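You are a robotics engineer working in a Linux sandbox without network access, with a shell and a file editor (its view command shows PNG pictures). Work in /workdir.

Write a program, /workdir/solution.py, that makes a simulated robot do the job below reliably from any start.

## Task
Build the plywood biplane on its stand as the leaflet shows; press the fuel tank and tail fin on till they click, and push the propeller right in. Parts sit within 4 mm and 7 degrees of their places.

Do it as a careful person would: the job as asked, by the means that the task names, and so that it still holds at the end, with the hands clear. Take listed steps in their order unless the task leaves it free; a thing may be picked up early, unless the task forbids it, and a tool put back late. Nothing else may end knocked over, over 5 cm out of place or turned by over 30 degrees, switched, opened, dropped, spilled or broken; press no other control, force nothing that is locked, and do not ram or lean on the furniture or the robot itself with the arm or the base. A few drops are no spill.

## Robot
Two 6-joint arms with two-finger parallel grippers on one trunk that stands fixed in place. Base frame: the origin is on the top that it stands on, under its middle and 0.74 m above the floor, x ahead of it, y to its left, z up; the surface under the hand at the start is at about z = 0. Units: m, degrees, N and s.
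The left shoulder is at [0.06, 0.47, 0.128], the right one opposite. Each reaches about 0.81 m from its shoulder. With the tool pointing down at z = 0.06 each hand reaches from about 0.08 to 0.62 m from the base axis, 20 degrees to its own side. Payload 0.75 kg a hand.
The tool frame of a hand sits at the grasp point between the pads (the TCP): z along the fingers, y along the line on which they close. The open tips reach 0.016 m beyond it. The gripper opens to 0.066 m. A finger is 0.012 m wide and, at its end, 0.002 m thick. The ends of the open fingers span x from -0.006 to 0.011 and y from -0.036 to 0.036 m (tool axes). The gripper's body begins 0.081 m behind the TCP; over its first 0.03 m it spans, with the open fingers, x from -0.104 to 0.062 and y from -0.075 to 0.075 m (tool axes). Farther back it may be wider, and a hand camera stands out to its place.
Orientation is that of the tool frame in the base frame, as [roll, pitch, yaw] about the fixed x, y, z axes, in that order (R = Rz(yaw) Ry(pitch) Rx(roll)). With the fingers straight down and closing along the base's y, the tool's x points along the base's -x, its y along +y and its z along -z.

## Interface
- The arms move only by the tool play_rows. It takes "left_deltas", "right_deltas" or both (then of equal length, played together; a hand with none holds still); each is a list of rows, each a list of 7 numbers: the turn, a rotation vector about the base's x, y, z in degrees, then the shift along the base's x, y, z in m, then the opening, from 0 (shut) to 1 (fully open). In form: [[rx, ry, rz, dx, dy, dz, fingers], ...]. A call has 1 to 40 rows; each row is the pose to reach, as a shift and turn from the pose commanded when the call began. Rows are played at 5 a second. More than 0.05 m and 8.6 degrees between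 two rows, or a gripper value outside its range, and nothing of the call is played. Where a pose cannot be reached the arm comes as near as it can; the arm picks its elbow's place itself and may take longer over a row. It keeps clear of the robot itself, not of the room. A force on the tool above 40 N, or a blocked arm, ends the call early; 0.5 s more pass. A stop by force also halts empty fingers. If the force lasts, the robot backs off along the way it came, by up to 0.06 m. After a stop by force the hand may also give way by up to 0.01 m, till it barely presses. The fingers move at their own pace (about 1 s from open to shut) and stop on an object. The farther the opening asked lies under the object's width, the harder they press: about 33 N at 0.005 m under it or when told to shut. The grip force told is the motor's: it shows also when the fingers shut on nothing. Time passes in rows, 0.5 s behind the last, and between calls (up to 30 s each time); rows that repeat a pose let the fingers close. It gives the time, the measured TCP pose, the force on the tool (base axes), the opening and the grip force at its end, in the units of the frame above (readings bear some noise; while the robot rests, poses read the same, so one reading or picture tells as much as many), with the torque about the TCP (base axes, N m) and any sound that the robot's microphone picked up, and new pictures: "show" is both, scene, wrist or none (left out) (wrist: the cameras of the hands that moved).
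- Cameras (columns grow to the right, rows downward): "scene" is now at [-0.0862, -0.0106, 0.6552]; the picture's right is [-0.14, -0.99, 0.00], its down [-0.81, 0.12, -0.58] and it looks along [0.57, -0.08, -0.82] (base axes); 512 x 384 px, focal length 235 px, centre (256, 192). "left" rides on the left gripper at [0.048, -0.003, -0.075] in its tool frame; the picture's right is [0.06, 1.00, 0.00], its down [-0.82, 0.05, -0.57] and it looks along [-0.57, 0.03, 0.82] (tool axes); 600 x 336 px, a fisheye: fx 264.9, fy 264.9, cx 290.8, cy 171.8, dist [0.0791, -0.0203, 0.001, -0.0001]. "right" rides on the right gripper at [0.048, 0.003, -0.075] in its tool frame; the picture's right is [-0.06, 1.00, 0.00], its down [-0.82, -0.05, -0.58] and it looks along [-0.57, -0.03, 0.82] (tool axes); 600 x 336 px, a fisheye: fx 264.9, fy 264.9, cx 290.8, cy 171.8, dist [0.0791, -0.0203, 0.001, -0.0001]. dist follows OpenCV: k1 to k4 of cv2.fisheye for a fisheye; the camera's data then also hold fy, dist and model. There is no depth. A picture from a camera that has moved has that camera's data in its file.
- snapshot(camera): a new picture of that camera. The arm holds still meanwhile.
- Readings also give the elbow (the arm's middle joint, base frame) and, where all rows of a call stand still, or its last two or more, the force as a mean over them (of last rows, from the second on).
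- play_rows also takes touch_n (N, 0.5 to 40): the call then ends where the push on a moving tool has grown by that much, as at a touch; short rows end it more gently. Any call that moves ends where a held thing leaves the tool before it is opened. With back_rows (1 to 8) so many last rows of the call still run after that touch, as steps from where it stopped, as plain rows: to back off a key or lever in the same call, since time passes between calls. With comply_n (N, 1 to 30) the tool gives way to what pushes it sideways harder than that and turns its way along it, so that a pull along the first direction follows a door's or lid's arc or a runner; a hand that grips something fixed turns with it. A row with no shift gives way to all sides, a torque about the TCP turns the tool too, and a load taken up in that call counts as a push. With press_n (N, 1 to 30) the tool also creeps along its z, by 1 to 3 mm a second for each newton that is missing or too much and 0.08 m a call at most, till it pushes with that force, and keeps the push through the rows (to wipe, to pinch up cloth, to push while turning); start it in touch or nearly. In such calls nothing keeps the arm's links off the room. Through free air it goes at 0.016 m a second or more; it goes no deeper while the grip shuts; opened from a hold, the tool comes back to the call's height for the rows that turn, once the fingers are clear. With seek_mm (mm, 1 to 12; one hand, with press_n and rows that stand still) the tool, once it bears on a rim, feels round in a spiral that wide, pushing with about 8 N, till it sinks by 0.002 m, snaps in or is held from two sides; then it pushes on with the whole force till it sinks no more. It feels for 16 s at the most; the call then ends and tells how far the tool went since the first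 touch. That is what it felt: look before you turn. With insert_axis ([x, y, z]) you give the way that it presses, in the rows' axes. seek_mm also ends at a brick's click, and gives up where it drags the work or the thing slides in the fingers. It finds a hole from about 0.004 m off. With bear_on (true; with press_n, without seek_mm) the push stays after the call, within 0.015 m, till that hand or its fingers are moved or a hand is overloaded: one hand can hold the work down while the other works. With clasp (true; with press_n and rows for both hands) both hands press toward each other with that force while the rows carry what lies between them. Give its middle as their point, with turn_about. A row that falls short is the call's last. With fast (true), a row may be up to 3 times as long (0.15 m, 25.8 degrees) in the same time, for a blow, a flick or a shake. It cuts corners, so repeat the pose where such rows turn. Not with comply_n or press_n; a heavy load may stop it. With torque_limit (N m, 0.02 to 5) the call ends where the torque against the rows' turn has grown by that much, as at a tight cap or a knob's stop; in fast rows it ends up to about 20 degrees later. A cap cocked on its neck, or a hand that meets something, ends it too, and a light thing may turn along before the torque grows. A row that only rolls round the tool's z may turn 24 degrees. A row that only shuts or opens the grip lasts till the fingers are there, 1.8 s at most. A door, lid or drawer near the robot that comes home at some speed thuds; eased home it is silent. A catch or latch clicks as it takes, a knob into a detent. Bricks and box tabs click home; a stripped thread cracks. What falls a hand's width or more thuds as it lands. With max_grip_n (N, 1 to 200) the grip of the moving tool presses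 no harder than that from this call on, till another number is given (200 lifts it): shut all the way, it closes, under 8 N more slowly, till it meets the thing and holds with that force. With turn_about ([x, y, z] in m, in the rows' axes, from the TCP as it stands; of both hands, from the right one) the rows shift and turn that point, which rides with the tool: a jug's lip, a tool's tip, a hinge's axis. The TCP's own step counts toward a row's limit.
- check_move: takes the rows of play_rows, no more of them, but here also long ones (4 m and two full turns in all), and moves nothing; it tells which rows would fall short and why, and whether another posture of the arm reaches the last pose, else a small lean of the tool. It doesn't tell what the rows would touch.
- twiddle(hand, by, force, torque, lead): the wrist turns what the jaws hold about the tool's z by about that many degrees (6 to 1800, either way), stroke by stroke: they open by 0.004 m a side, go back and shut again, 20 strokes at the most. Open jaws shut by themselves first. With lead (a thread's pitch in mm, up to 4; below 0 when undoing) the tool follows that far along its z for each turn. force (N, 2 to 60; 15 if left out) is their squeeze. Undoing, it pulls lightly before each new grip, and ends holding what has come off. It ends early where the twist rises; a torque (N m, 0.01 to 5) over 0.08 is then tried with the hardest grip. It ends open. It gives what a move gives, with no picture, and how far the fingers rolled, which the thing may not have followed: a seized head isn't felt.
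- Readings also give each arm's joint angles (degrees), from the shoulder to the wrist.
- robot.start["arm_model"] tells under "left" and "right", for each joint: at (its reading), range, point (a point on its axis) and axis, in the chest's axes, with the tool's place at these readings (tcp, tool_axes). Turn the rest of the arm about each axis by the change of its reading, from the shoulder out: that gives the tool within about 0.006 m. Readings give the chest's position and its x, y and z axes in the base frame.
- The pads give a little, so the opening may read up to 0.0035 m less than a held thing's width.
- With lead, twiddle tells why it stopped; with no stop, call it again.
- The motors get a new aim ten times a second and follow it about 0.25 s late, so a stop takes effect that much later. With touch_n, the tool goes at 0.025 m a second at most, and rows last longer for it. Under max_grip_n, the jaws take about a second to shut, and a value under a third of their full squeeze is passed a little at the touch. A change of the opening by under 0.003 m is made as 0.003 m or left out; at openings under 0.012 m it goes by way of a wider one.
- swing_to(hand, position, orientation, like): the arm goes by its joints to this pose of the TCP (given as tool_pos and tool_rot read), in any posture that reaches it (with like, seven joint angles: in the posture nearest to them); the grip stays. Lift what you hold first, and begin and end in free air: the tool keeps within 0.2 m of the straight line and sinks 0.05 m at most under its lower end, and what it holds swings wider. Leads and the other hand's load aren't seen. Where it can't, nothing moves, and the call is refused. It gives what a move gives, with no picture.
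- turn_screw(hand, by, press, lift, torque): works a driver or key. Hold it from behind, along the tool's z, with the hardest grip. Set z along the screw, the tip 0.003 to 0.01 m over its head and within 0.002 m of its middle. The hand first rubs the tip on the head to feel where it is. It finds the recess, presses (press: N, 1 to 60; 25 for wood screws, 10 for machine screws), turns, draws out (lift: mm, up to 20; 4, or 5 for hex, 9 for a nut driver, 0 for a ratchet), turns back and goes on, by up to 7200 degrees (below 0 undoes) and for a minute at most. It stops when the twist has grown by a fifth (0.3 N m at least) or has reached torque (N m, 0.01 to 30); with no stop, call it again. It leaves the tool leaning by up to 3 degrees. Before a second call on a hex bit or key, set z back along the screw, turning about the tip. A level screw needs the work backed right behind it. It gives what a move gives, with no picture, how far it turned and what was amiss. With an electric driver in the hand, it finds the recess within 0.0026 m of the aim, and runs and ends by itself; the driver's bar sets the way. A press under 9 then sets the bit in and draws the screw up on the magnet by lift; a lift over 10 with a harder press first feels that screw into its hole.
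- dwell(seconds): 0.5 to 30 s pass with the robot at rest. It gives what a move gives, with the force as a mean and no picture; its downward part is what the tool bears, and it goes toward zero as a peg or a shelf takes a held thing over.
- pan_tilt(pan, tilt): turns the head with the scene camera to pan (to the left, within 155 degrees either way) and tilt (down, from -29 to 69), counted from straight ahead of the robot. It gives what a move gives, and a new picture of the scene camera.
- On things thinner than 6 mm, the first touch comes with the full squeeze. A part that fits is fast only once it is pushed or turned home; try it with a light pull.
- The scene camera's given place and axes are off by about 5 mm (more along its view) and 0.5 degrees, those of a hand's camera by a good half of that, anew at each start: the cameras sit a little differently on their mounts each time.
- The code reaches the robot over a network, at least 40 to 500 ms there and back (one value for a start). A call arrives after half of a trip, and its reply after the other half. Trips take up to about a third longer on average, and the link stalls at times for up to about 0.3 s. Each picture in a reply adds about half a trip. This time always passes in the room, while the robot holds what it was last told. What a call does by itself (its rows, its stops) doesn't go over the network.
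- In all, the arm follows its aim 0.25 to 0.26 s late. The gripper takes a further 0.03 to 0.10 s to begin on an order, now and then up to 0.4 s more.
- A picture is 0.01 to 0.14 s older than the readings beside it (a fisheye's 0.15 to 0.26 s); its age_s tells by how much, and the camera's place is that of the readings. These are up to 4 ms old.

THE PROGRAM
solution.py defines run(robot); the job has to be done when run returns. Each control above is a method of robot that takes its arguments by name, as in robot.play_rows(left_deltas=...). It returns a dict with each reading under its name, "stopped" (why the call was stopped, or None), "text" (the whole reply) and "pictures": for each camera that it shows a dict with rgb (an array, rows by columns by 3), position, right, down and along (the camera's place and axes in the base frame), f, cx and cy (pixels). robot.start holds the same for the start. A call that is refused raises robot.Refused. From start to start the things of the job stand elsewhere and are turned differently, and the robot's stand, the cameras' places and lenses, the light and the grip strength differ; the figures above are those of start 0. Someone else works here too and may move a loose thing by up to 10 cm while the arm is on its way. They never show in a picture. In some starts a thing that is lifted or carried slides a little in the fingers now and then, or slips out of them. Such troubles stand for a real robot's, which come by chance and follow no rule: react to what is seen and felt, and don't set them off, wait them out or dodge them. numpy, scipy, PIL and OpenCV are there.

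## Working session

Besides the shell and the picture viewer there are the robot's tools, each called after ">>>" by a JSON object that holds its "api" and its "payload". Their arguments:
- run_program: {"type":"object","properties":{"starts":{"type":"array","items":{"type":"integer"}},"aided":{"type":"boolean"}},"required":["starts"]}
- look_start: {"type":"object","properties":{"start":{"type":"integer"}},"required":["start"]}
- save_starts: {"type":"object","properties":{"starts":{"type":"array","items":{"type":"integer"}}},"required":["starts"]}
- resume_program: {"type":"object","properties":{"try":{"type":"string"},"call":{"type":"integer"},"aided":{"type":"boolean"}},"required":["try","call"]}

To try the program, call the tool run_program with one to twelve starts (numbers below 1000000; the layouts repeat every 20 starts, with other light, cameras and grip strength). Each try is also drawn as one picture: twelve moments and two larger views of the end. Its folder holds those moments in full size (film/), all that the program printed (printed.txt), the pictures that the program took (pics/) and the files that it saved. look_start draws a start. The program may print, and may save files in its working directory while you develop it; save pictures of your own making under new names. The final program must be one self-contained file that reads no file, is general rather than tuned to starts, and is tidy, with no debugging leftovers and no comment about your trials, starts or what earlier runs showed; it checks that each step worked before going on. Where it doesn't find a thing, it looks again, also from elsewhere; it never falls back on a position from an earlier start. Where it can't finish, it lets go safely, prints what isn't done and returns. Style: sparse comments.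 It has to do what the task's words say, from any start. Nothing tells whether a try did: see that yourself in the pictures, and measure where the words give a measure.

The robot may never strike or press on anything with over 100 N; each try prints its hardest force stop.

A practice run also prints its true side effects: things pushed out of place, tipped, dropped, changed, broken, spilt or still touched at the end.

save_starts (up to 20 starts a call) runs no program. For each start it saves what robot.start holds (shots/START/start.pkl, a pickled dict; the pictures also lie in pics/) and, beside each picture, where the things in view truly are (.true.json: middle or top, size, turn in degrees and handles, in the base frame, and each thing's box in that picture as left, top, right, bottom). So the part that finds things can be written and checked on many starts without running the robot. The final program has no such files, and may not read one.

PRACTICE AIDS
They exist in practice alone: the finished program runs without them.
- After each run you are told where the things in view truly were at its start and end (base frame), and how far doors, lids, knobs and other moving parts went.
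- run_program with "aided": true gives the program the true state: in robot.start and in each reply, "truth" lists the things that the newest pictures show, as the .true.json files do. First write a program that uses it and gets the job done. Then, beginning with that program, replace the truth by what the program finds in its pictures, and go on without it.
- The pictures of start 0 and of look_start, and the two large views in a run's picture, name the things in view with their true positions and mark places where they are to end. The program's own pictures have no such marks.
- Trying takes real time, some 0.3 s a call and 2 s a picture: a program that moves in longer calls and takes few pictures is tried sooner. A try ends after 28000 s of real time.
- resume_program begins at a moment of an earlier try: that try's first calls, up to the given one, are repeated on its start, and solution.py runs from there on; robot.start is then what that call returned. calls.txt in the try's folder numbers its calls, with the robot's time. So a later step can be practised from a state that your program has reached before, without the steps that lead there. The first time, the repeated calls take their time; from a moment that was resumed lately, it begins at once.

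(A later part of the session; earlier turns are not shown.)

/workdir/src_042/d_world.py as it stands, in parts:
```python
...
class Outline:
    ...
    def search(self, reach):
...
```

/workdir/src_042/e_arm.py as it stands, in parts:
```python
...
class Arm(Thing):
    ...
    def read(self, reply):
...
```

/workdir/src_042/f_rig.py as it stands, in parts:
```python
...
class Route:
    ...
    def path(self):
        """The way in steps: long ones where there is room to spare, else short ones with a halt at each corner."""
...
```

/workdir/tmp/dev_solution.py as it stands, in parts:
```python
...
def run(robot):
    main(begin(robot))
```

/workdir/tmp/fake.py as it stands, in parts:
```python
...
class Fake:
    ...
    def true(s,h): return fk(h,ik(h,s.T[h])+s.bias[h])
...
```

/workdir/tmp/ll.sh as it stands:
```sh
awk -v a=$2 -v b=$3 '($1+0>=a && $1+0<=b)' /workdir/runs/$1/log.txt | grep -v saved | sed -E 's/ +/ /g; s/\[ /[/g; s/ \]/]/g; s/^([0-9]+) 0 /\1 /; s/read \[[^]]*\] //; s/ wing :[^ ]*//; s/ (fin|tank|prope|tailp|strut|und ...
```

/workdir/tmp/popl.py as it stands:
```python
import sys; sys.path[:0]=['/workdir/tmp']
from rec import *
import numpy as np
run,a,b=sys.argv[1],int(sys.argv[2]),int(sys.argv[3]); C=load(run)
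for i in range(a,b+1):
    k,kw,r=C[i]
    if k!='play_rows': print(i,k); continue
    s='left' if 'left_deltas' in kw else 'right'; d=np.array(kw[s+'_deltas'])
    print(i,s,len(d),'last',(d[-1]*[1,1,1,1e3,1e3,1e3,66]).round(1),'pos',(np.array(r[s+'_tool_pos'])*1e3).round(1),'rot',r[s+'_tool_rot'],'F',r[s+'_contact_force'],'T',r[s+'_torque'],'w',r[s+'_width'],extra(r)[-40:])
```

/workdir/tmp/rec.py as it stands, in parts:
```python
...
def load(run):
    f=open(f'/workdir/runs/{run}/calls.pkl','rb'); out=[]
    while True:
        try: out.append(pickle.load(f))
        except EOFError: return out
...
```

View /workdir/tmp/o.png

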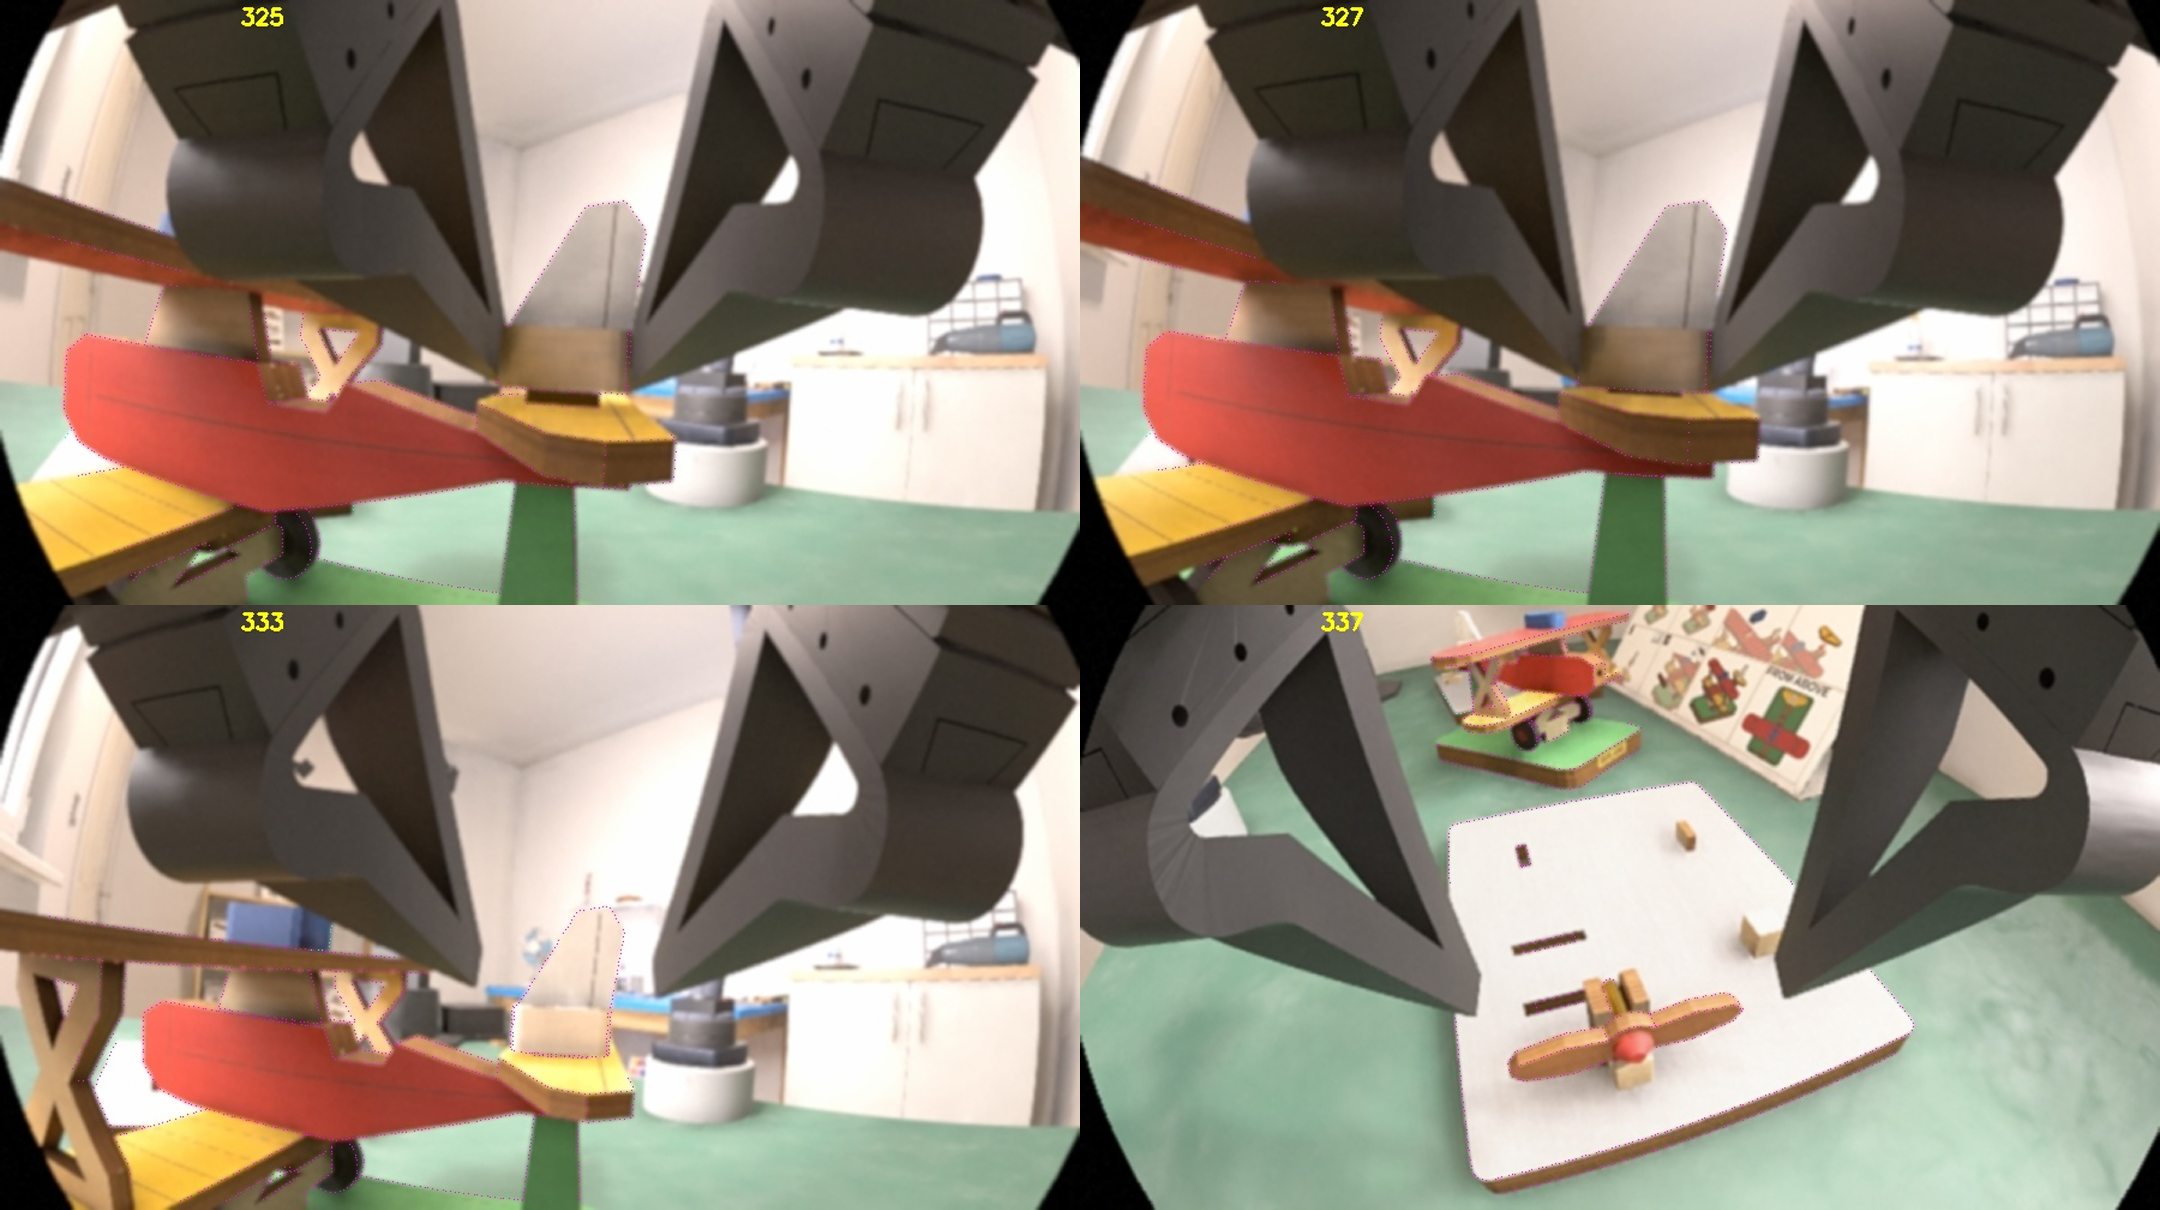

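```bash
cd /workdir; export OMP_NUM_THREADS=1; python3 - <<'E'
import sys; sys.path[:0]=['/workdir/tmp']
from rec import *
C=load('042_start234'); r=C[329][2]; print({k:v for k,v in r.items() if k not in('pictures','text') and not k.startswith(('left_','right_'))}); print(r['text'][-300:])
E
echo; for r in runs/03[4-8]_* runs/04[02]_*; do echo -n "$r "; grep -E 'DONE prop' $r/log.txt | sed 's/.*clicks/clicks/' | tr '\n' ' ';  echo; done | grep -v 'clicks 2'
python3 - <<'E'
import glob,re,numpy as np
rows=[]
for f in sorted(glob.glob('/workdir/runs/03[4-8]_*/log.txt')+glob.glob('/workdir/runs/04[02]_*/log.txt')):
    l=[x for x in open(f) if ' END 10' in x]
    if not l: continue
    v=np.array([[float(y) for y in x.split()] for x in re.findall(r'\[([^\]]*)\]',l[0])]); rows.append((f.split('/')[-2],v))
V=np.array([v for _,v in rows]); N=np.linalg.norm(V,axis=2)
print(len(V)); print('max',N.max(0).round(1)); print('p90',np.percentile(N,90,axis=0).round(1))
for (n,v),d in zip(rows,N):
    if d.max()>2.5: print(n,d.round(1))
print('fin z',np.sort(V[:,8,2])); print('tank z',np.sort(V[:,6,2]))
E
```

```text
{'stopped': None, 't': 695.7, "left joints allow a turn about the tool's z of": [40.0, -300.0], 'chest position': [-0.0, -0.0, 0.128], 'chest axes': [[1.0, 0.0, 0.0], [0.0, 1.0, 0.0], [0.0, 0.0, 1.0]], 'head pan, tilt': [0.0, 55.0], 'heard': 'pop'}
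right_joint angles: [26.6, -8.9, 0.0, 97.5, 2.4, 92.8, 26.5]
right_elbow: [0.0711, -0.4641, 0.434]
left joints allow a turn about the tool's z of: [40.0, -300.0]
chest position: [-0.0, -0.0, 0.128]
chest axes: [[1.0, 0.0, 0.0], [0.0, 1.0, 0.0], [0.0, 0.0, 1.0]]
head pan, tilt: [0.0, 55.0]
heard: pop

runs/035_start120 
runs/035_start134 
runs/036_start149 
runs/038_start182 
runs/038_start186 clicks 1 
runs/040_start200 
78
max [0.5 0.9 0.9 3.5 4.6 1.1 1.  2.3 2.3 2. ]
p90 [0.4 0.5 0.6 2.2 2.4 0.7 0.6 1.9 2.  1.6]
034_start105 [0.2 0.2 0.4 3.1 4.6 0.7 0.4 1.1 1.6 1.3]
036_start151 [0.1 0.2 0.5 2.7 3.2 0.4 0.4 0.8 1.  1.3]
036_start155 [0.4 0.9 0.6 2.2 3.  0.5 0.5 0.9 1.  0.9]
037_start161 [0.4 0.5 0.7 3.5 2.5 0.9 1.  0.6 0.8 1.7]
037_start163 [0.2 0.4 0.5 1.9 2.7 0.6 0.4 0.8 1.3 0.7]
038_start184 [0.2 0.4 0.3 2.5 2.4 0.4 0.4 0.4 0.4 0.7]
038_start190 [0.3 0.5 0.2 3.2 2.6 0.6 0.8 1.1 1.1 1.6]
042_start237 [0.3 0.5 0.6 2.3 2.7 0.4 0.4 1.4 1.5 0.7]
042_start239 [0.3 0.4 0.2 3.3 3.3 0.3 0.6 0.7 0.9 1.1]
fin z [0.1 0.2 0.3 0.3 0.3 0.3 0.4 0.4 0.4 0.4 0.4 0.4 0.4 0.4 0.4 0.4 0.4 0.4
 0.4 0.4 0.4 0.5 0.5 0.5 0.5 0.5 0.5 0.5 0.5 0.5 0.5 0.5 0.5 0.5 0.5 0.6
 0.6 0.6 0.6 0.6 0.6 0.6 0.6 0.6 0.6 0.6 0.6 0.6 0.6 0.6 0.6 0.6 0.6 0.6
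 0.6 0.6 0.6 0.6 0.6 0.6 0.7 0.7 0.7 0.7 0.7 0.7 0.7 0.7 0.7 0.7 0.7 0.7
 0.8 0.9 0.9 1.  1.5 1.7]
tank z [-0.2 -0.2 -0.1  0.   0.   0.  -0.   0.   0.1  0.1  0.1  0.1  0.1  0.1
  0.1  0.1  0.1  0.1  0.1  0.1  0.1  0.1  0.1  0.1  0.1  0.1  0.1  0.1
  0.1  0.2  0.2  0.2  0.2  0.2  0.2  0.2  0.2  0.2  0.2  0.2  0.2  0.2
  0.2  0.2  0.2  0.2  0.2  0.2  0.2  0.2  0.2  0.2  0.2  0.2  0.2  0.2
  0.2  0.3  0.3  0.3  0.3  0.3  0.3  0.3  0.3  0.3  0.3  0.3  0.3  0.3
  0.3  0.3  0.4  0.4  0.4  0.4  0.5  0.7]
```

```bash
cd /workdir; export OMP_NUM_THREADS=1; grep -n -E 'DONE (upper|tank|tailp|fin)|heard|> |misfit (tank|fin)|END' runs/038_start186/log.txt | cut -c1-200; grep -E 'audit|offsets' runs/034_start105/log.txt | tail -12 | cut -c1-200;  grep -E 'audit|offsets' runs/042_start239/log.txt | tail -14 | cut -c1-200; for r in 034_start105 036_start151 037_start161 038_start190 042_start237 042_start239; do echo $r; grep -E 'DONE (under|lower|fusel|strut|upper)' runs/$r/log.txt | cut -c1-100; done
```

```text
11:22 0  > search undercarriage
16:29 0  > search tank
21:35 0  > search fin
47:70 0  > move_aside fin
53:84 0  > put_down left
186:252 0 DONE upper wing [-0.4 -0.3  0.4 -0.1  0.1  0.2] clicks 0
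218:302 0  > press tank (12, 19, 26)
222:318 0    misfit tank [0.3 0.3 0.8 0.2]
223:318 0  > press tank (22, 27)
227:332 0    misfit tank [0.2 0.1 0.5 0.1]
228:332 0 DONE tank [-0.8 -0.2  0.2  0.2 -0.7  0.6] clicks 0
252:364 0 DONE tailplane [-0.4 -0.   0.8  0.   0.   0.3] clicks 0
281:411 964   !! play_rows heard: snap
283:416 0 DONE fin [ 2.2 -0.7  1.3  0.9  0.4 -0.4] clicks 1
319:465 0    misfit fin [0.1 0.3 0.4 0.4]
323:467 0    misfit tank [0.1 0.2 0.3 0.2]
333:471 1111 END 10 un[ 0.2 -0.2 -0.1] lo[ 0.2 -0.2 -0.2] fu[ 0.1  0.1 -0. ] st[ 0.2 -0.6 -0.1] st[ 0.3  0.  -0. ] up[ 0.3  0.2 -0.1] ta[0.3 0.  0. ] ta[-0.3  0.2  0.2] fi[-0.4  0.1  0.6] pr[ 0.9 -0.5
524 0   offsets st[ 0.2 -2.5  0. ] up[0.5 0.7 0.1] ta[0.4 0.4 0.6] ta[-1.1  0.3  0.5] fi[-1.3  0.7  1. ] pr[1.2 0.5 0.1]
527 0   offsets st[ 0.1 -2.6 -0.1] up[ 0.2  0.3 -0.1] ta[0.2 0.  0.2] ta[-1.1  0.1  0.3] fi[-1.4  0.2  0.7] pr[ 1.2  0.1 -0.2]
529 0  audit propeller [ 1.1 -0.5 -0.1  1.5  3.3  2. ]
532 0  audit fin [-1.3  0.3  0.7 -0.2 -0.   1.2]
532 0  audit tailplane [-1.1  0.1  0.3  0.1  0.1  1. ]
532 0  audit tank [0.2 0.2 0.2 0.1 0.3 1.1]
532 0  audit upper wing [ 0.4  0.5 -0.  -0.  -0.   2.2]
534 0  audit strut [ 0.2 -4.4 -1.3 -2.2 -0.3  1.6]
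534 0  audit strut [ 0.3  3.1 -0.2 -0.   0.5  2.1]
534 0  audit fuselage [-0.2  0.3  0.   0.2  0.   0.9]
534 0  audit lower wing [ 0.   0.2 -0.1  0.   0.1  2. ]
534 0  audit undercarriage [ 0.1  0.2 -0.  -0.2  0.   0.7]
483 0   offsets st[0.  3.5 0.2] up[ 0.1  0.4 -0.3] ta[ 0.1  0.4 -0.1] ta[ 4.3  0.4 -0.1] fi[4.1 0.  0.3] pr[-2.3  0.2 -0.5]
487 0   offsets st[ 0.   4.  -0.2] up[-0.2  0.1 -0.1] ta[-0.3 -0.2  0.2] ta[ 4.  -0.2  0.4] fi[ 3.9 -0.5  0.5] pr[-2.6 -0.3 -0.2]
501 0   offsets st[-0.3  3.5  0.1] up[-0.8  0.1 -0.1] ta[-0.7 -0.1  0.2] ta[ 0.5 -0.1  0.8] fi[ 0.6 -0.   1. ] pr[-1.4 -0.1 -0.2]
504 0   offsets st[-0.3  3.4 -0. ] up[-0.7 -0.2 -0.4] ta[-0.7 -0.4  0.1] ta[ 0.5 -0.4  0.3] fi[ 0.5 -0.3  0.5] pr[-1.5 -0.5 -0.4]
507 0  audit propeller [-0.1 -1.7  2.4  1.8  8.2 -3.6]
509 0  audit fin [ 0.5 -0.3  0.5  0.2  0.  -0.2]
509 0  audit tailplane [ 0.5 -0.4  0.3  0.1  0.4 -0.7]
509 0  audit tank [-0.5 -0.2  0.2 -0.1 -0.5 -0.8]
509 0  audit upper wing [-0.2 -0.  -0.1  0.2  0.1 -2.1]
511 0  audit strut [-0.1  3.3  0.1  0.   0.2 -2.7]
511 0  audit strut [-0.1 -3.3 -0.3  0.1  0.3 -2.8]
511 0  audit fuselage [-0.2 -0.1 -0.   0.2 -0.2 -0.7]
511 0  audit lower wing [-0.3  0.  -0.2  0.1  0.1 -2.4]
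511 0  audit undercarriage [-0.3 -0.1  0.  -0.  -0.3 -0.5]
034_start105
69 0 DONE undercarriage [ 0.  -0.1 -0.1 -0.   0.   0. ] clicks 0
120 0 DONE lower wing [ 0.6 -0.2  0.3  0.4  0.1 -0.3] clicks 0
157 0 DONE fuselage [-0.   0.2 -0.1 -0.2  0.2 -0. ] clicks 0
188 0 DONE strut [ 0.1  2.5 -0.7 -0.1  0.6  1.7] clicks 0
219 0 DONE strut [ 0.1 -0.2 -0.3 -0.1 -0.4  0. ] clicks 0
320 0 DONE upper wing [ 0.9 -0.4 -0.   0.4  0.3 -0.1] clicks 0
036_start151
74 0 DONE undercarriage [ 0.1 -0.1 -0.1  0.  -0.  -0.1] clicks 0
106 0 DONE lower wing [-0.2  0.1  0.2  0.2 -0.  -0. ] clicks 0
139 0 DONE fuselage [0.4 0.1 0.  0.1 0.1 0. ] clicks 0
169 0 DONE strut [-1.  -1.8 -0.1  0.3  0.2 -1.2] clicks 0
197 0 DONE strut [-0.1  0.7  0.1  0.  -0.3 -0.5] clicks 0
232 0 DONE upper wing [ 0.5 -0.1 -0.3  0.4  0.   0.1] clicks 0
037_start161
72 0 DONE undercarriage [ 0.2  0.1  0.   0.  -0.2  0.1] clicks 0
117 0 DONE lower wing [ 0.   0.2  0.2 -0.1  0.   0.1] clicks 0
150 0 DONE fuselage [ 0.3 -0.4  0.   0.3  0.  -0.4] clicks 0
186 0 DONE strut [ 0.8 -1.  -0.9  0.8  0.1 -0.3] clicks 0
263 0 DONE strut [ 0.6 -0.3 -0.   0.3 -0.   0.1] clicks 0
299 0 DONE upper wing [-0.4 -0.3  0.3 -0.  -0.  -0.1] clicks 0
038_start190
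73 0 DONE undercarriage [ 0.1 -0.1 -0.1  0.1 -0.  -0.1] clicks 0
103 0 DONE lower wing [-0.5 -0.1  0.2 -0.1 -0.1 -0.1] clicks 0
134 0 DONE fuselage [-0.4 -0.3 -0.1  0.1 -0.   0.4] clicks 0
162 0 DONE strut [-1.1 -0.7 -0.5  0.2  0.3 -0.4] clicks 0
190 0 DONE strut [ 0.5  0.5 -0.3  0.2  0.1 -0.7] clicks 0
229 0 DONE upper wing [-0.5  0.1  0.   0.1 -0.3 -0.7] clicks 0
042_start237
67 0 DONE undercarriage [-0.  -0.1 -0.   0.   0.1  0.1] clicks 0
99 0 DONE lower wing [-0.1  0.2  0.2  0.  -0.2 -0.1] clicks 0
132 0 DONE fuselage [-0.   0.2 -0.3 -0.1  0.   0. ] clicks 0
162 0 DONE strut [ 0.2 -0.5 -1.2  0.1  0.7 -0.3] clicks 0
195 0 DONE strut [-0.2  1.3 -0.1  0.  -0.1 -0.6] clicks 0
228 0 DONE upper wing [-0.  -0.1  0.4  0.  -0.1 -0.2] clicks 0
042_start239
86 0 DONE undercarriage [ 0.1 -0.1 -0.2 -0.   0.1 -0. ] clicks 0
121 0 DONE lower wing [-0.  -0.1  0.4 -0.1  0.   1.3] clicks 0
155 0 DONE fuselage [-0.1  0.3  0.2 -0.2  0.3  0.5] clicks 0
207 0 DONE strut [-0.5  1.1 -0.4 -0.3 -0.2  0.6] clicks 0
238 0 DONE strut [-0.3  0.4  0.2 -0.1  0.1  0.1] clicks 0
276 0 DONE upper wing [0.7 0.  0.1 0.  0.2 0. ] clicks 0
```

```bash
cd /workdir; export OMP_NUM_THREADS=1; W=190 bash tmp/ll.sh 038_start186 252 332 | cut -c1-170; python3 tmp/popl.py 038_start186 290 331 | cut -c1-200
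```

```text
252 look *stand:0.96/63 fusel:0.96/102 *fusel:0.92/216 *upper:0.87/159
252 DONE upper wing [-0.4 -0.3 0.4 -0.1 0.1 0.2] clicks 0
252 audit strut [-0.9 -0.8 1.4 0.7 -0.9 0.3]
255 look stand:0.94/30 fusel:1.00/42 *lower:0.78/121 fusel:0.93/138 *strut:0.82/50 upper:0.95/177
255 misfit strut [0.1 0.1 0.5 0.1]
255 audit strut [-0.1 -1.1 0.5 0.5 0.6 0.3]
257 look *tank:0.99/80
257 plan tank 2.7 [('left', 36, [0.0, 0.0, 9.0], [0.3, 0.0, -1.0])]
260 look *stand:0.00/0 *tank:0.99/72
262 look *stand:0.00/0 *tank:0.87/98
265 596 took tank w 35.0 [-0.7 -0. -2.4 0. 0.4 0.2]
267 look *stand:0.00/0 *tank:0.91/113
267 plan tank 7.7 [('left', 36, [-1.0, 0.0, 5.0], [0.3, 0.0, -1.0]), ('right', 20, [0.0, 0.0, 4.0], [0.0, -0.3, 1.0])]
269 look fusel:0.97/45 *tank:0.81/115
272 look *stand:0.75/116 fusel:1.00/42 lower:0.99/24 fusel:0.68/77 upper:0.87/25 *tank:0.80/73
274 look *stand:0.78/128 fusel:1.00/41 lower:0.96/42 fusel:0.72/82 upper:0.79/31 *tank:0.84/87
277 635 took tank w 18.9 [0. 0.2 0.4 -0.2 -0.2 0.3]
282 look *stand:0.79/150 fusel:1.00/25 lower:0.90/50 fusel:0.73/69 upper:0.79/36 *tank:0.79/94
282 plan tank 3.0 [('right', 20, [-0.0, 0.0, 4.0], [-0.0, -0.3, 1.0])]
284 look *stand:0.90/15 fusel:1.00/36 lower:0.94/26 *fusel:0.77/37 upper:0.93/297 *tank:0.82/97
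284 stage [2.6 -2.6 14. 1. 0. 0. 0.] seen [1.1 -3.8 41.3] rot [0.3 0.7 0.7] S [298.6 54.3]
286 look *stand:0.00/0 fusel:1.00/44 lower:0.96/63 *fusel:0.76/39 upper:0.95/355 *tank:0.72/95
286 stage [2.6 -2.6 14. 1. 0. 0. 0.] seen [3.8 -2.7 16.5] rot [0.3 0.1 -0.] S [298.6 54.2]
288 look *stand:0.00/0 fusel:0.99/49 lower:0.89/91 *fusel:0.81/51 upper:0.95/330 *tank:0.71/97
288 stage [2.6 -2.6 4. 1. 0. 0. 0.] seen [2.5 -3.1 5.7] rot [0.1 0.3 -0.2] S [298.6 54.2]
291 look *stand:0.00/0 fusel:0.94/47 lower:0.88/101 *fusel:0.76/64 upper:0.95/337 *tank:0.76/91
291 stage [-0.6 0.6 -1. 1. -0.2 0.2 -2.] seen [0.2 -0.7 -4.3] rot [-0.5 -0.5 0.1] S [298.4 54.1]
293 look *stand:0.00/0 fusel:0.96/40 lower:0.73/152 *fusel:0.79/86 upper:0.94/320 *tank:0.82/94
293 stage [0.1 -0.3 -4.8 0. -0.1 0.1 -2.] seen [0.6 -1. -6.4] rot [-1.3 -0.7 -0.3] S [298.2 54.2]
295 look *stand:0.00/0 fusel:0.97/38 lower:0.77/165 *fusel:0.88/93 upper:0.93/348 *tank:0.87/94
295 stage [0. 0. -12. 0. -0. -0. -2.5] seen [-0.1 -0.4 -11.5] rot [-0.1 0.4 -0.1] S [298.4 54.3]
302 look *stand:0.93/19 fusel:0.95/51 lower:0.68/141 *fusel:0.88/89 upper:0.94/328 *tank:0.99/86
302 > press tank (12, 19, 26)
305 look *stand:0.97/60 fusel:0.97/84 fusel:0.92/184 upper:0.87/150 *tank:0.89/93
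308 look stand:0.94/60 fusel:0.90/47 fusel:0.95/204 upper:0.89/111 *tank:0.88/101
318 look stand:0.96/86 fusel:0.99/59 lower:0.72/23 *fusel:0.93/116 upper:0.86/140 *tank:0.83/75
318 misfit tank [0.3 0.3 0.8 0.2]
318 > press tank (22, 27)
320 look *stand:0.95/65 fusel:0.97/114 fusel:0.92/186 upper:0.86/141 *tank:0.89/93
323 look stand:0.97/58 fusel:0.93/47 fusel:0.93/208 upper:0.89/114 *tank:0.92/105
332 look stand:0.97/75 fusel:0.92/59 *fusel:0.96/161 upper:0.88/121 *tank:0.85/77
332 misfit tank [0.2 0.1 0.5 0.1]
332 DONE tank [-0.8 -0.2 0.2 0.2 -0.7 0.6] clicks 0
290 right 16 last [ 0.1 -0.1  0.   2.   4.6 -0.1  0. ] pos [275.   38.5 155.8] rot [168.8, 19.1, -163.5] F [-1.4, -4.3, -0.8] T [0.05, 0.0, 0.01] w 0.0189 
291 snapshot
292 right 14 last [-11.3   1.9   0.5   0.5   3.6  -4.5   0. ] pos [275.1  41.2 152.5] rot [178.9, 13.6, -160.4] F [-3.7, -9.7, -2.8] T [-0.07, 0.07, -0.1] w 0.0189 
293 snapshot
294 right 17 last [ 0.1 -0.4  0.2  0.2 -0.1 -8.8  0. ] pos [275.3  43.6 147.3] rot [178.6, 14.5, -160.3] F [1.7, 6.5, 5.6] T [-0.18, 0.15, 0.03] w 0.0189 
295 snapshot
296 right 12 last [ -2.6   1.4  -0.1  -2.4  -3.6 -21.3   0. ] pos [275.1  43.5 147. ] rot [178.8, 14.5, -160.1] F [-1.9, -2.6, 12.6] T [0.06, -0.12, 0.01] w 0.0189 
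297 right 12 last [ -1.8   0.9  -0.1  -1.9  -3.  -14.7   0. ] pos [274.5  43.3 146.6] rot [178.9, 14.3, -160.1] F [3.9, 8.7, 25.7] T [-0.14, -0.03, 0.1] w 0.0189 
298 right 12 last [ 4.9 -2.5  0.2  4.8  7.  39.5  0. ] pos [274.8  43.3 146.9] rot [178.9, 14.6, -160.0] F [-0.6, -2.2, 1.2] T [-0.03, 0.01, 0.05] w 0.0189 
299 right 7 last [ 0.2 -0.2  0.1 -1.   0.5  2.7  0. ] pos [274.7  43.8 148.1] rot [178.6, 14.8, -160.0] F [0.3, 1.6, 1.3] T [-0.08, -0.07, 0.02] w 0.0189 
300 right 3 last [ 0.   0.   0.   0.   0.   0.  31.9] pos [274.5  43.6 148. ] rot [178.7, 14.7, -160.0] F [-0.9, -4.0, -1.0] T [-0.01, -0.07, 0.01] w 0.0318 
301 right 11 last [  0.2   0.    0.2 -10.7  -4.9  39.2  31.9] pos [262.4  40.2 180.2] rot [179.1, 14.2, -159.7] F [-0.1, -1.6, -3.8] T [0.05, -0.1, -0.05] w 0.0318 
302 snapshot
303 right 16 last [  -3.5   14.9  -21.8   74.4 -360.9   46.2   31.9] pos [ 339.9 -318.9  240.5] rot [179.1, 0.1, 177.9] F [5.4, 4.2, 2.9] T [-0.02, -0.09, -0.1] w 0.0318 
304 left 19 last [   1.2   -0.7  -68.5  -67.2 -283.5  -50.3   48. ] pos [274.   40.7 185.7] rot [178.6, 1.0, 111.8] F [-4.7, 10.5, -3.2] T [0.01, 0.1, 0.08] w 0.0479 
305 snapshot
306 left 3 last [ 0.  0.  0.  0.  0.  0. 26.] pos [273.9  40.2 185.4] rot [178.7, 1.0, 111.6] F [-4.0, 9.6, -3.2] T [0.09, -0.05, 0.12] w 0.0259 
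307 left 9 last [  0.    0.   -0.2   0.5   0.1 -21.8  26. ] pos [276.1  37.5 162. ] rot [178.7, 1.0, 111.1] F [1.7, -4.3, -0.1] T [-0.06, -0.1, 0.01] w 0.0259 
308 snapshot
309 left 12 last [-0.  -0.   0.   0.1 -0.  -4.9 26. ] pos [275.2  39.1 154.8] rot [178.8, 0.4, 110.9] F [-1.1, 4.5, -2.9] T [-0.05, -0.11, 0.06] w 0.0259 
310 left 11 last [-0.  -0.   0.   0.1  0.   0.2 26. ] pos [275.1  39.7 156.5] rot [178.8, 0.5, 111.1] F [-2.8, 5.8, -2.6] T [-0.08, -0.09, -0.01] w 0.0259 
311 left 12 last [  2.7   1.3  -0.   -1.4   2.9 -25.6  26. ] pos [276.3  38.4 152.1] rot [178.6, 0.6, 111.1] F [0.7, -2.9, 16.9] T [0.23, 0.12, 0.03] w 0.0259 
312 left 12 last [  1.6   0.8   0.   -1.1   2.2 -13.   26. ] pos [276.3  38.4 152. ] rot [178.6, 0.7, 111.0] F [3.2, -5.9, 26.9] T [0.24, 0.19, -0.07] w 0.0259 
313 left 12 last [  1.6   0.8   0.   -1.3   2.6 -12.8  26. ] pos [276.2  38.4 151.8] rot [178.7, 0.8, 111.0] F [3.0, -6.1, 38.4] T [0.33, 0.16, 0.03] w 0.0259 
314 left 8 last [-5.9 -2.9  0.   3.9 -7.9 48.3 26. ] pos [276.4  38.4 152.4] rot [178.6, 0.7, 111.0] F [1.0, -1.6, 1.3] T [0.0, 0.1, -0.03] w 0.0259 
315 left 9 last [-0.   0.   0.1 -0.3  0.7 30.  26. ] pos [274.9  39.6 180.3] rot [178.7, 0.4, 111.0] F [-1.7, 3.1, -2.9] T [0.03, -0.06, 0.01] w 0.0259 
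316 left 11 last [-13.7  -7.3  22.9 -24.1  31.2  20.1  26. ] pos [253.3  68.5 203. ] rot [179.1, 16.2, 134.1] F [5.4, -8.5, 3.3] T [0.03, 0.07, -0.07] w 0.0259 
317 left 3 last [ 0.  0.  0.  0.  0.  0. 66.] pos [252.8  69.  202.7] rot [179.1, 16.0, 134.1] F [3.2, -5.3, 1.0] T [-0.03, -0.07, -0.01] w 0.0658 
318 snapshot
319 left 10 last [ 13.6   7.4 -22.9  23.6 -31.7 -21.1  66. ] pos [272.9  38.9 185.5] rot [178.6, 1.1, 111.3] F [-5.8, 10.7, -3.8] T [-0.04, -0.11, 0.1] w 0.0658 
320 snapshot
321 left 3 last [ 0.  0.  0.  0.  0.  0. 26.] pos [272.9  38.4 185.4] rot [178.6, 1.3, 111.3] F [-3.2, 4.1, -2.4] T [0.08, -0.01, 0.11] w 0.0259 
322 left 9 last [ -0.    0.    0.    0.7  -0.2 -21.   26. ] pos [276.4  37.1 162.8] rot [178.6, 1.2, 111.1] F [2.6, -5.2, 2.6] T [0.1, -0.04, 0.02] w 0.0259 
323 snapshot
324 left 12 last [ 0.   0.  -0.1 -0.1  0.  -4.9 26. ] pos [274.9  38.4 156.3] rot [178.7, 0.8, 110.9] F [-0.9, 2.2, -0.7] T [-0.03, -0.11, 0.04] w 0.0259 
325 left 11 last [ 0.   0.   0.   0.2  0.1 -0.1 26. ] pos [276.3  37.6 156. ] rot [178.8, 0.9, 111.0] F [1.9, -5.1, 1.2] T [0.02, 0.13, -0.03] w 0.0259 
326 left 12 last [  5.    2.4   0.   -3.2   6.6 -44.   26. ] pos [275.7  38.3 152.1] rot [178.7, 0.6, 111.1] F [0.2, 0.1, 27.9] T [0.1, -0.06, 0.08] w 0.0259 
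327 left 12 last [ 1.1  0.6  0.  -0.9  1.9 -9.2 26. ] pos [275.7  38.5 152. ] rot [178.7, 0.7, 111.2] F [-0.5, -1.4, 35.7] T [0.28, 0.15, -0.03] w 0.0259 
328 left 8 last [-6.1 -3.   0.   4.1 -8.3 50.1 26. ] pos [275.8  38.8 152.8] rot [178.7, 0.6, 111.0] F [-0.7, 1.7, -1.4] T [-0.1, 0.02, -0.04] w 0.0259 
329 left 9 last [-0.   0.   0.1 -0.3  0.7 30.  26. ] pos [275.2  40.4 179.8] rot [178.6, 0.2, 110.9] F [-3.3, 4.9, -3.6] T [0.01, -0.01, 0.0] w 0.0259 
330 left 10 last [-13.8  -6.2   8.  -15.8  36.4  19.7  26. ] pos [260.9  73.2 202.6] rot [178.8, 15.7, 118.9] F [4.8, -9.5, 2.5] T [0.07, 0.08, -0.05] w 0.0259 
331 left 3 last [ 0.  0.  0.  0.  0.  0. 66.] pos [260.8  73.5 202.6] rot [178.8, 15.7, 119.0] F [3.2, -7.0, 0.8] T [0.0, -0.09, -0.13] w 0.0658 
```

```bash
cd /workdir; export OMP_NUM_THREADS=1; ls shots | head -30 | tr '\n' ' '; python3 - <<'E'
import glob,re,json,numpy as np
T={}
for d in glob.glob('/workdir/shots/*'):
    try: s=int(d.split('/')[-1])
    except: continue
    for f in glob.glob(d+'/pics/*.true.json')+glob.glob(d+'/*.true.json'):
        j=json.load(open(f)); j=j if isinstance(j,list) else j.get('things',j)
        for t in j:
            if 'tank' in t['name']: T[s%20]=t
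print(); print(T.get(6))
rows=[]
for f in sorted(glob.glob('/workdir/runs/03[0-8]_*/log.txt')+glob.glob('/workdir/runs/04[02]_*/log.txt')):
    L=open(f).read().split('\n'); run=f.split('/')[-2]; s=int(run.split('start')[1])%20
    d=[i for i,l in enumerate(L) if 'DONE tank' in l]
    if not d: continue
    u=[i for i,l in enumerate(L) if 'DONE upper' in l and i<d[0]]
    if not u: continue
    seg=L[u[-1]:d[0]+1]
    plans=[l for l in seg if 'plan tank' in l]; st=[l for l in seg if ' stage ' in l]
    first=re.findall(r'\[([^\[\]]*)\]\)',plans[0])[0]; last=re.findall(r'\[([^\[\]]*)\]\)',plans[-1])[-1]
    z=re.search(r'seen \[([^\]]*)\]',st[-1]).group(1).split()[-1]
    rows.append((s,run,T.get(s,{}).get('tilt'),first,last,z,seg[-1].split('clicks')[1],sum('press tank' in l for l in seg)))
for r in sorted(rows): print(*r,sep=' | ')
E
```

```text
0 1 10 11 12 13 14 15 16 17 18 19 2 3 4 5 6 7 8 9 
{'name': 'fuel tank', 'centre': [0.189, 0.376, 0.007], 'size': [0.02, 0.036, 0.013], 'yaw': 151.0, 'tilt': 0, 'foot_top_z': [0.0, 0.013], 'box': [444, -38, 482, 0]}
0 | 034_start80 | 0 | 0.0, 0.0, -1.0 | 0.0, -0.0, -1.0 | -9.3 |  1 | 0
0 | 036_start120 | 0 | 0.0, 0.0, -1.0 | 0.0, -0.0, -1.0 | -9.5 |  1 | 0
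0 | 037_start160 | 0 | 0.0, 0.0, -1.0 | -0.0, -0.0, -1.0 | -9.7 |  1 | 0
0 | 037_start180 | 0 | 0.0, 0.0, -1.0 | 0.0, 0.0, -1.0 | -9.8 |  1 | 0
0 | 040_start200 | 0 | 0.0, 0.0, -1.0 | -0.0, 0.0, -1.0 | -9.5 |  1 | 0
0 | 042_start220 | 0 | 0.0, 0.0, -1.0 | 0.0, 0.0, -1.0 | -11.2 |  1 | 0
0 | 042_start240 | 0 | 0.0, 0.0, -1.0 | 0.0, 0.0, -1.0 | -9.8 |  1 | 0
1 | 034_start81 | 0 | 0.0, 0.0, -1.0 | 0.0, -0.0, -1.0 | -9.8 |  1 | 0
1 | 035_start121 | 0 | 0.0, 0.0, -1.0 | -0.0, 0.0, -1.0 | -10.1 |  1 | 0
1 | 036_start141 | 0 | 0.0, 0.0, -1.0 | -0.0, 0.0, -1.0 | -9.1 |  1 | 0
1 | 037_start161 | 0 | 0.0, 0.0, -1.0 | 0.0, 0.0, -1.0 | -9.6 |  1 | 0
1 | 038_start181 | 0 | 0.0, 0.0, -1.0 | -0.0, 0.0, -1.0 | -8.7 |  1 | 0
1 | 042_start221 | 0 | 0.0, 0.0, -1.0 | -0.0, 0.0, -1.0 | -9.9 |  1 | 0
2 | 034_start102 | 33 | 0.0, 0.5, -0.9 | -0.0, 0.5, -0.9 | -10.5 |  1 | 0
2 | 035_start122 | 33 | 0.0, 0.5, -0.9 | 0.0, 0.5, -0.9 | -10. |  1 | 0
2 | 038_start182 | 33 | 0.0, 0.5, -0.9 | -0.0, 0.5, -0.9 | -10.3 |  1 | 0
2 | 040_start202 | 33 | 0.0, 0.5, -0.9 | -0.0, 0.5, -0.9 | -10.1 |  1 | 0
3 | 031_start43 | 0 | 0.1, 0.3, -1.0 | -0.0, 0.5, -0.9 | -9.6 |  1 | 0
3 | 034_start83 | 0 | 0.0, 0.3, -1.0 | 0.0, 0.3, -1.0 | -10.2 |  1 | 0
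3 | 035_start123 | 0 | 0.0, 0.3, -1.0 | 0.0, 0.3, -1.0 | -8.7 |  1 | 0
3 | 036_start143 | 0 | 0.0, 0.3, -1.0 | 0.0, 0.3, -1.0 | -10.3 |  1 | 0
3 | 037_start163 | 0 | 0.0, 0.3, -1.0 | 0.0, 0.3, -1.0 | -9.7 |  1 | 0
3 | 040_start203 | 0 | 0.0, 0.3, -1.0 | 0.0, 0.3, -1.0 | -8.8 |  1 | 0
4 | 031_start44 | 0 | 0.0, 0.0, -1.0 | 0.0, -0.0, -1.0 | -10.2 |  1 | 0
4 | 034_start104 | 0 | 0.3, 0.0, -1.0 | 0.3, -0.0, -1.0 | -10.3 |  1 | 0
4 | 038_start184 | 0 | 0.3, 0.0, -1.0 | 0.3, 0.0, -1.0 | -10.2 |  1 | 0
4 | 040_start204 | 0 | 0.0, 0.0, -1.0 | -0.0, -0.0, -1.0 | -10.1 |  1 | 0
5 | 031_start45 | 0 | 0.0, -0.3, -1.0 | -0.0, -0.3, -1.0 | -10.1 |  1 | 0
5 | 034_start105 | 0 | 0.0, 0.0, -1.0 | -0.0, -0.0, -1.0 | -8.8 |  1 | 0
5 | 035_start125 | 0 | 0.0, 0.0, -1.0 | -0.0, -0.0, -1.0 | -10.3 |  1 | 0
5 | 038_start185 | 0 | 0.0, 0.0, -1.0 | 0.0, -0.0, -1.0 | -8.8 |  1 | 0
5 | 040_start205 | 0 | 0.0, 0.0, -1.0 | -0.0, -0.0, -1.0 | -8.7 |  1 | 0
6 | 031_start46 | 0 | 0.3, 0.0, -1.0 | 0.0, -0.3, 1.0 | -11.8 |  0 | 2
6 | 034_start86 | 0 | 0.3, 0.0, -1.0 | 0.3, 0.0, -1.0 | -10.2 |  1 | 0
6 | 035_start126 | 0 | 0.3, 0.0, -1.0 | 0.3, 0.0, -1.0 | -10.2 |  1 | 0
6 | 037_start166 | 0 | 0.3, 0.0, -1.0 | 0.3, 0.0, -1.0 | -11.4 |  1 | 0
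6 | 038_start186 | 0 | 0.3, 0.0, -1.0 | -0.0, -0.3, 1.0 | -11.5 |  0 | 2
6 | 040_start206 | 0 | 0.3, 0.0, -1.0 | 0.3, 0.0, -1.0 | -9.4 |  1 | 0
7 | 031_start47 | 0 | 0.0, 0.0, -1.0 | 0.0, 0.0, -1.0 | -10.4 |  1 | 0
7 | 034_start107 | 0 | 0.0, 0.0, -1.0 | -0.0, 0.0, -1.0 | -9. |  1 | 0
7 | 035_start127 | 0 | 0.0, 0.0, -1.0 | -0.0, 0.0, -1.0 | -11.4 |  1 | 0
7 | 038_start187 | 0 | 0.0, 0.0, -1.0 | -0.0, 0.0, -1.0 | -10. |  1 | 0
7 | 042_start227 | 0 | 0.0, 0.0, -1.0 | 0.0, 0.0, -1.0 | -10.3 |  1 | 0
8 | 035_start128 | 90 | 1.0, 0.0, -0.3 | 0.0, -0.0, 1.0 | -10.4 |  1 | 0
8 | 038_start188 | 90 | 1.0, 0.0, -0.3 | -0.0, 0.0, 1.0 | -10.2 |  1 | 0
8 | 042_start228 | 90 | 1.0, 0.0, -0.3 | 0.0, -0.0, 1.0 | -10. |  1 | 0
9 | 034_start109 | 0 | 0.0, -0.3, -1.0 | -0.0, -0.3, -1.0 | -10.1 |  1 | 0
9 | 037_start169 | 0 | 0.0, -0.3, -1.0 | 0.0, -0.5, -0.9 | -9.9 |  1 | 0
9 | 037_start189 | 0 | 0.0, -0.3, -1.0 | 0.0, -0.3, -1.0 | -8.8 |  1 | 0
9 | 042_start229 | 0 | 0.0, -0.3, -1.0 | 0.0, -0.3, -1.0 | -9.9 |  1 | 0
10 | 035_start130 | 0 | 0.3, 0.0, -1.0 | 0.3, -0.0, -1.0 | -11.2 |  1 | 0
10 | 038_start190 | 0 | 0.3, 0.0, -1.0 | 0.3, 0.0, -1.0 | -9.7 |  1 | 0
10 | 040_start210 | 0 | 0.3, 0.0, -1.0 | 0.3, -0.0, -1.0 | -9.9 |  1 | 0
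11 | 036_start151 | 0 | 0.0, 0.5, -0.9 | 0.0, 0.5, -0.9 | -9.6 |  1 | 0
11 | 038_start191 | 0 | 0.0, -0.5, -0.9 | 0.0, -0.5, -0.9 | -10. |  1 | 0
11 | 042_start231 | 0 | 0.0, -0.5, -0.9 | -0.0, -0.5, -0.9 | -9.7 |  1 | 0
12 | 031_start52 | 0 | -0.3, 0.0, -1.0 | -0.3, -0.0, -1.0 | -10.1 |  1 | 0
12 | 034_start112 | 0 | 0.3, 0.0, -1.0 | 0.3, 0.0, -1.0 | -10.2 |  1 | 0
12 | 037_start172 | 0 | 0.3, 0.0, -1.0 | 0.3, 0.0, -1.0 | -9.7 |  1 | 0
12 | 040_start212 | 0 | 0.3, 0.0, -1.0 | 0.3, 0.0, -1.0 | -9.7 |  1 | 0
13 | 036_start153 | 0 | 0.3, 0.0, -1.0 | 0.3, 0.0, -1.0 | -10.4 |  1 | 0
13 | 038_start193 | 0 | 0.3, 0.0, -1.0 | 0.3, 0.0, -1.0 | -10.2 |  1 | 0
13 | 042_start233 | 0 | 0.3, 0.0, -1.0 | 0.3, 0.0, -1.0 | -10.5 |  1 | 0
14 | 031_start54 | 0 | 0.0, 0.0, -1.0 | -0.0, 0.0, -1.0 | -9. |  1 | 0
14 | 034_start94 | 0 | 0.0, 0.0, -1.0 | -0.0, 0.0, -1.0 | -10.6 |  1 | 0
14 | 035_start134 | 0 | 0.0, 0.0, -1.0 | -0.0, 0.0, -1.0 | -10.5 |  1 | 0
14 | 036_start134 | 0 | 0.0, 0.0, -1.0 | -0.0, 0.0, -1.0 | -10.4 |  1 | 0
14 | 037_start174 | 0 | 0.0, 0.0, -1.0 | 0.0, -0.0, -1.0 | -10.3 |  1 | 0
14 | 042_start234 | 0 | 0.0, 0.0, -1.0 | -0.0, 0.0, -1.0 | -10.4 |  1 | 0
15 | 035_start135 | 90 | 0.0, 0.5, -0.9 | -0.0, 0.5, -0.9 | -9.9 |  1 | 0
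15 | 036_start155 | 90 | 0.0, 0.5, -0.9 | -0.0, 0.5, -0.9 | -10.3 |  1 | 0
15 | 037_start175 | 90 | 0.0, 0.9, 0.5 | 0.0, 0.0, -1.0 | -9.9 |  1 | 0
15 | 042_start235 | 90 | 0.0, 0.5, -0.9 | -0.0, 0.5, -0.9 | -10. |  1 | 0
16 | 036_start156 | 0 | 0.0, 0.0, -1.0 | 0.0, -0.0, -1.0 | -9.4 |  1 | 0
16 | 038_start196 | 0 | 0.0, 0.0, -1.0 | 0.0, 0.0, -1.0 | -9.1 |  1 | 0
16 | 040_start216 | 0 | 0.0, 0.0, -1.0 | -0.0, 0.0, -1.0 | -10.5 |  1 | 0
17 | 031_start57 | 0 | 0.0, 0.5, -0.9 | -0.0, 0.5, -0.9 | -10.5 |  1 | 0
17 | 036_start157 | 0 | 0.0, 0.5, -0.9 | 0.0, 0.5, -0.9 | -10.1 |  1 | 0
17 | 037_start177 | 0 | 0.0, 0.5, -0.9 | 0.0, 0.3, -1.0 | -10.1 |  1 | 0
17 | 040_start217 | 0 | 0.0, 0.3, -1.0 | 0.0, 0.3, -1.0 | -10.2 |  1 | 0
17 | 042_start237 | 0 | 0.0, 0.3, -1.0 | 0.0, 0.3, -1.0 | -10.2 |  1 | 0
18 | 031_start58 | 0 | 0.0, -0.3, -1.0 | 0.0, -0.3, -1.0 | -9.9 |  1 | 0
18 | 036_start158 | 0 | 0.0, -0.3, -1.0 | 0.0, -0.3, -1.0 | -10.3 |  1 | 0
18 | 038_start198 | 0 | 0.0, -0.3, -1.0 | 0.0, -0.3, -1.0 | -10.3 |  1 | 0
18 | 040_start218 | 0 | 0.0, -0.3, -1.0 | 0.0, -0.3, -1.0 | -10. |  1 | 0
19 | 031_start59 | 42 | 0.0, 0.7, -0.7 | -0.0, 0.7, -0.7 | -10.3 |  1 | 0
19 | 034_start99 | 42 | 0.0, 0.0, -1.0 | -0.0, 0.0, -1.0 | -10.1 |  1 | 1
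19 | 035_start139 | 42 | -0.0, 0.0, 1.0 | 0.0, -0.0, 1.0 | -10.2 |  1 | 0
19 | 036_start159 | 42 | -0.0, 0.0, 1.0 | 0.0, 0.0, 1.0 | -10.2 |  1 | 0
19 | 037_start179 | 42 | 0.0, 0.0, -1.0 | -0.0, -0.0, -1.0 | -10.4 |  1 | 0
19 | 040_start219 | 42 | 0.0, 0.0, -1.0 | -0.0, -0.0, -1.0 | -10.3 |  1 | 0
19 | 042_start239 | 42 | 0.0, -0.3, -1.0 | -0.0, -0.3, -1.0 | -9.4 |  1 | 0
```

```bash
cd /workdir; export OMP_NUM_THREADS=1; cat > tmp/crop.py <<'E'
import sys; sys.path[:0]=['/workdir/tmp']
from rec import *
import numpy as np, cv2
tiles=[]; cache={}
for a in sys.argv[1:]:
    run,ns=a.split(':'); C=load(run)
    for n in ns.split(','):
        r=C[int(n)][2]
        if not r.get('pictures'): print('none',run,n); continue
        im=np.asarray(list(r['pictures'].values())[0]['rgb']).astype(np.float32)
        m=((im[...,2]>im[...,0]*1.45+8)&(im[...,2]>im[...,1]*1.2)).astype(np.uint8)
        k,lab,st,cen=cv2.connectedComponentsWithStats(m)
        if k<2: continue
        i=1+st[1:,4].argmax(); cx,cy=cen[i]; h=max(st[i,2],st[i,3])*.7+6
        M=np.array([[200/h,0,200-cx*200/h],[0,200/h,200-cy*200/h]])
        t=cv2.warpAffine(im,M,(400,400),flags=cv2.INTER_CUBIC).clip(0,255).astype(np.uint8)[...,::-1].copy()
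        cv2.putText(t,'%s:%s'%(run[4:],n),(5,20),0,.6,(0,255,255),2); tiles.append(t)
    del C
while len(tiles)%5: tiles.append(np.zeros((400,400,3),np.uint8))
cv2.imwrite('/workdir/tmp/o.png',np.vstack([np.hstack(tiles[i:i+5]) for i in range(0,len(tiles),5)]))
E
grep -E 'look.*\*tank' runs/042_start228/log.txt | cut -c1-4 | tr '\n' ' '; echo; grep -E 'look.*\*tank' runs/042_start235/log.txt | cut -c1-4 | tr '\n' ' '; python3 tmp/crop.py 038_start186:257,260,262,267,269,272,274,282,305,308
```

```text
43 0 260  263  265  271  273  276  278  286  288  290  292  294  296  299  301  303  305  307  313  
30 0 270  276  280  282  287  290  292  294  297  299  301  303  305  311  464  
```

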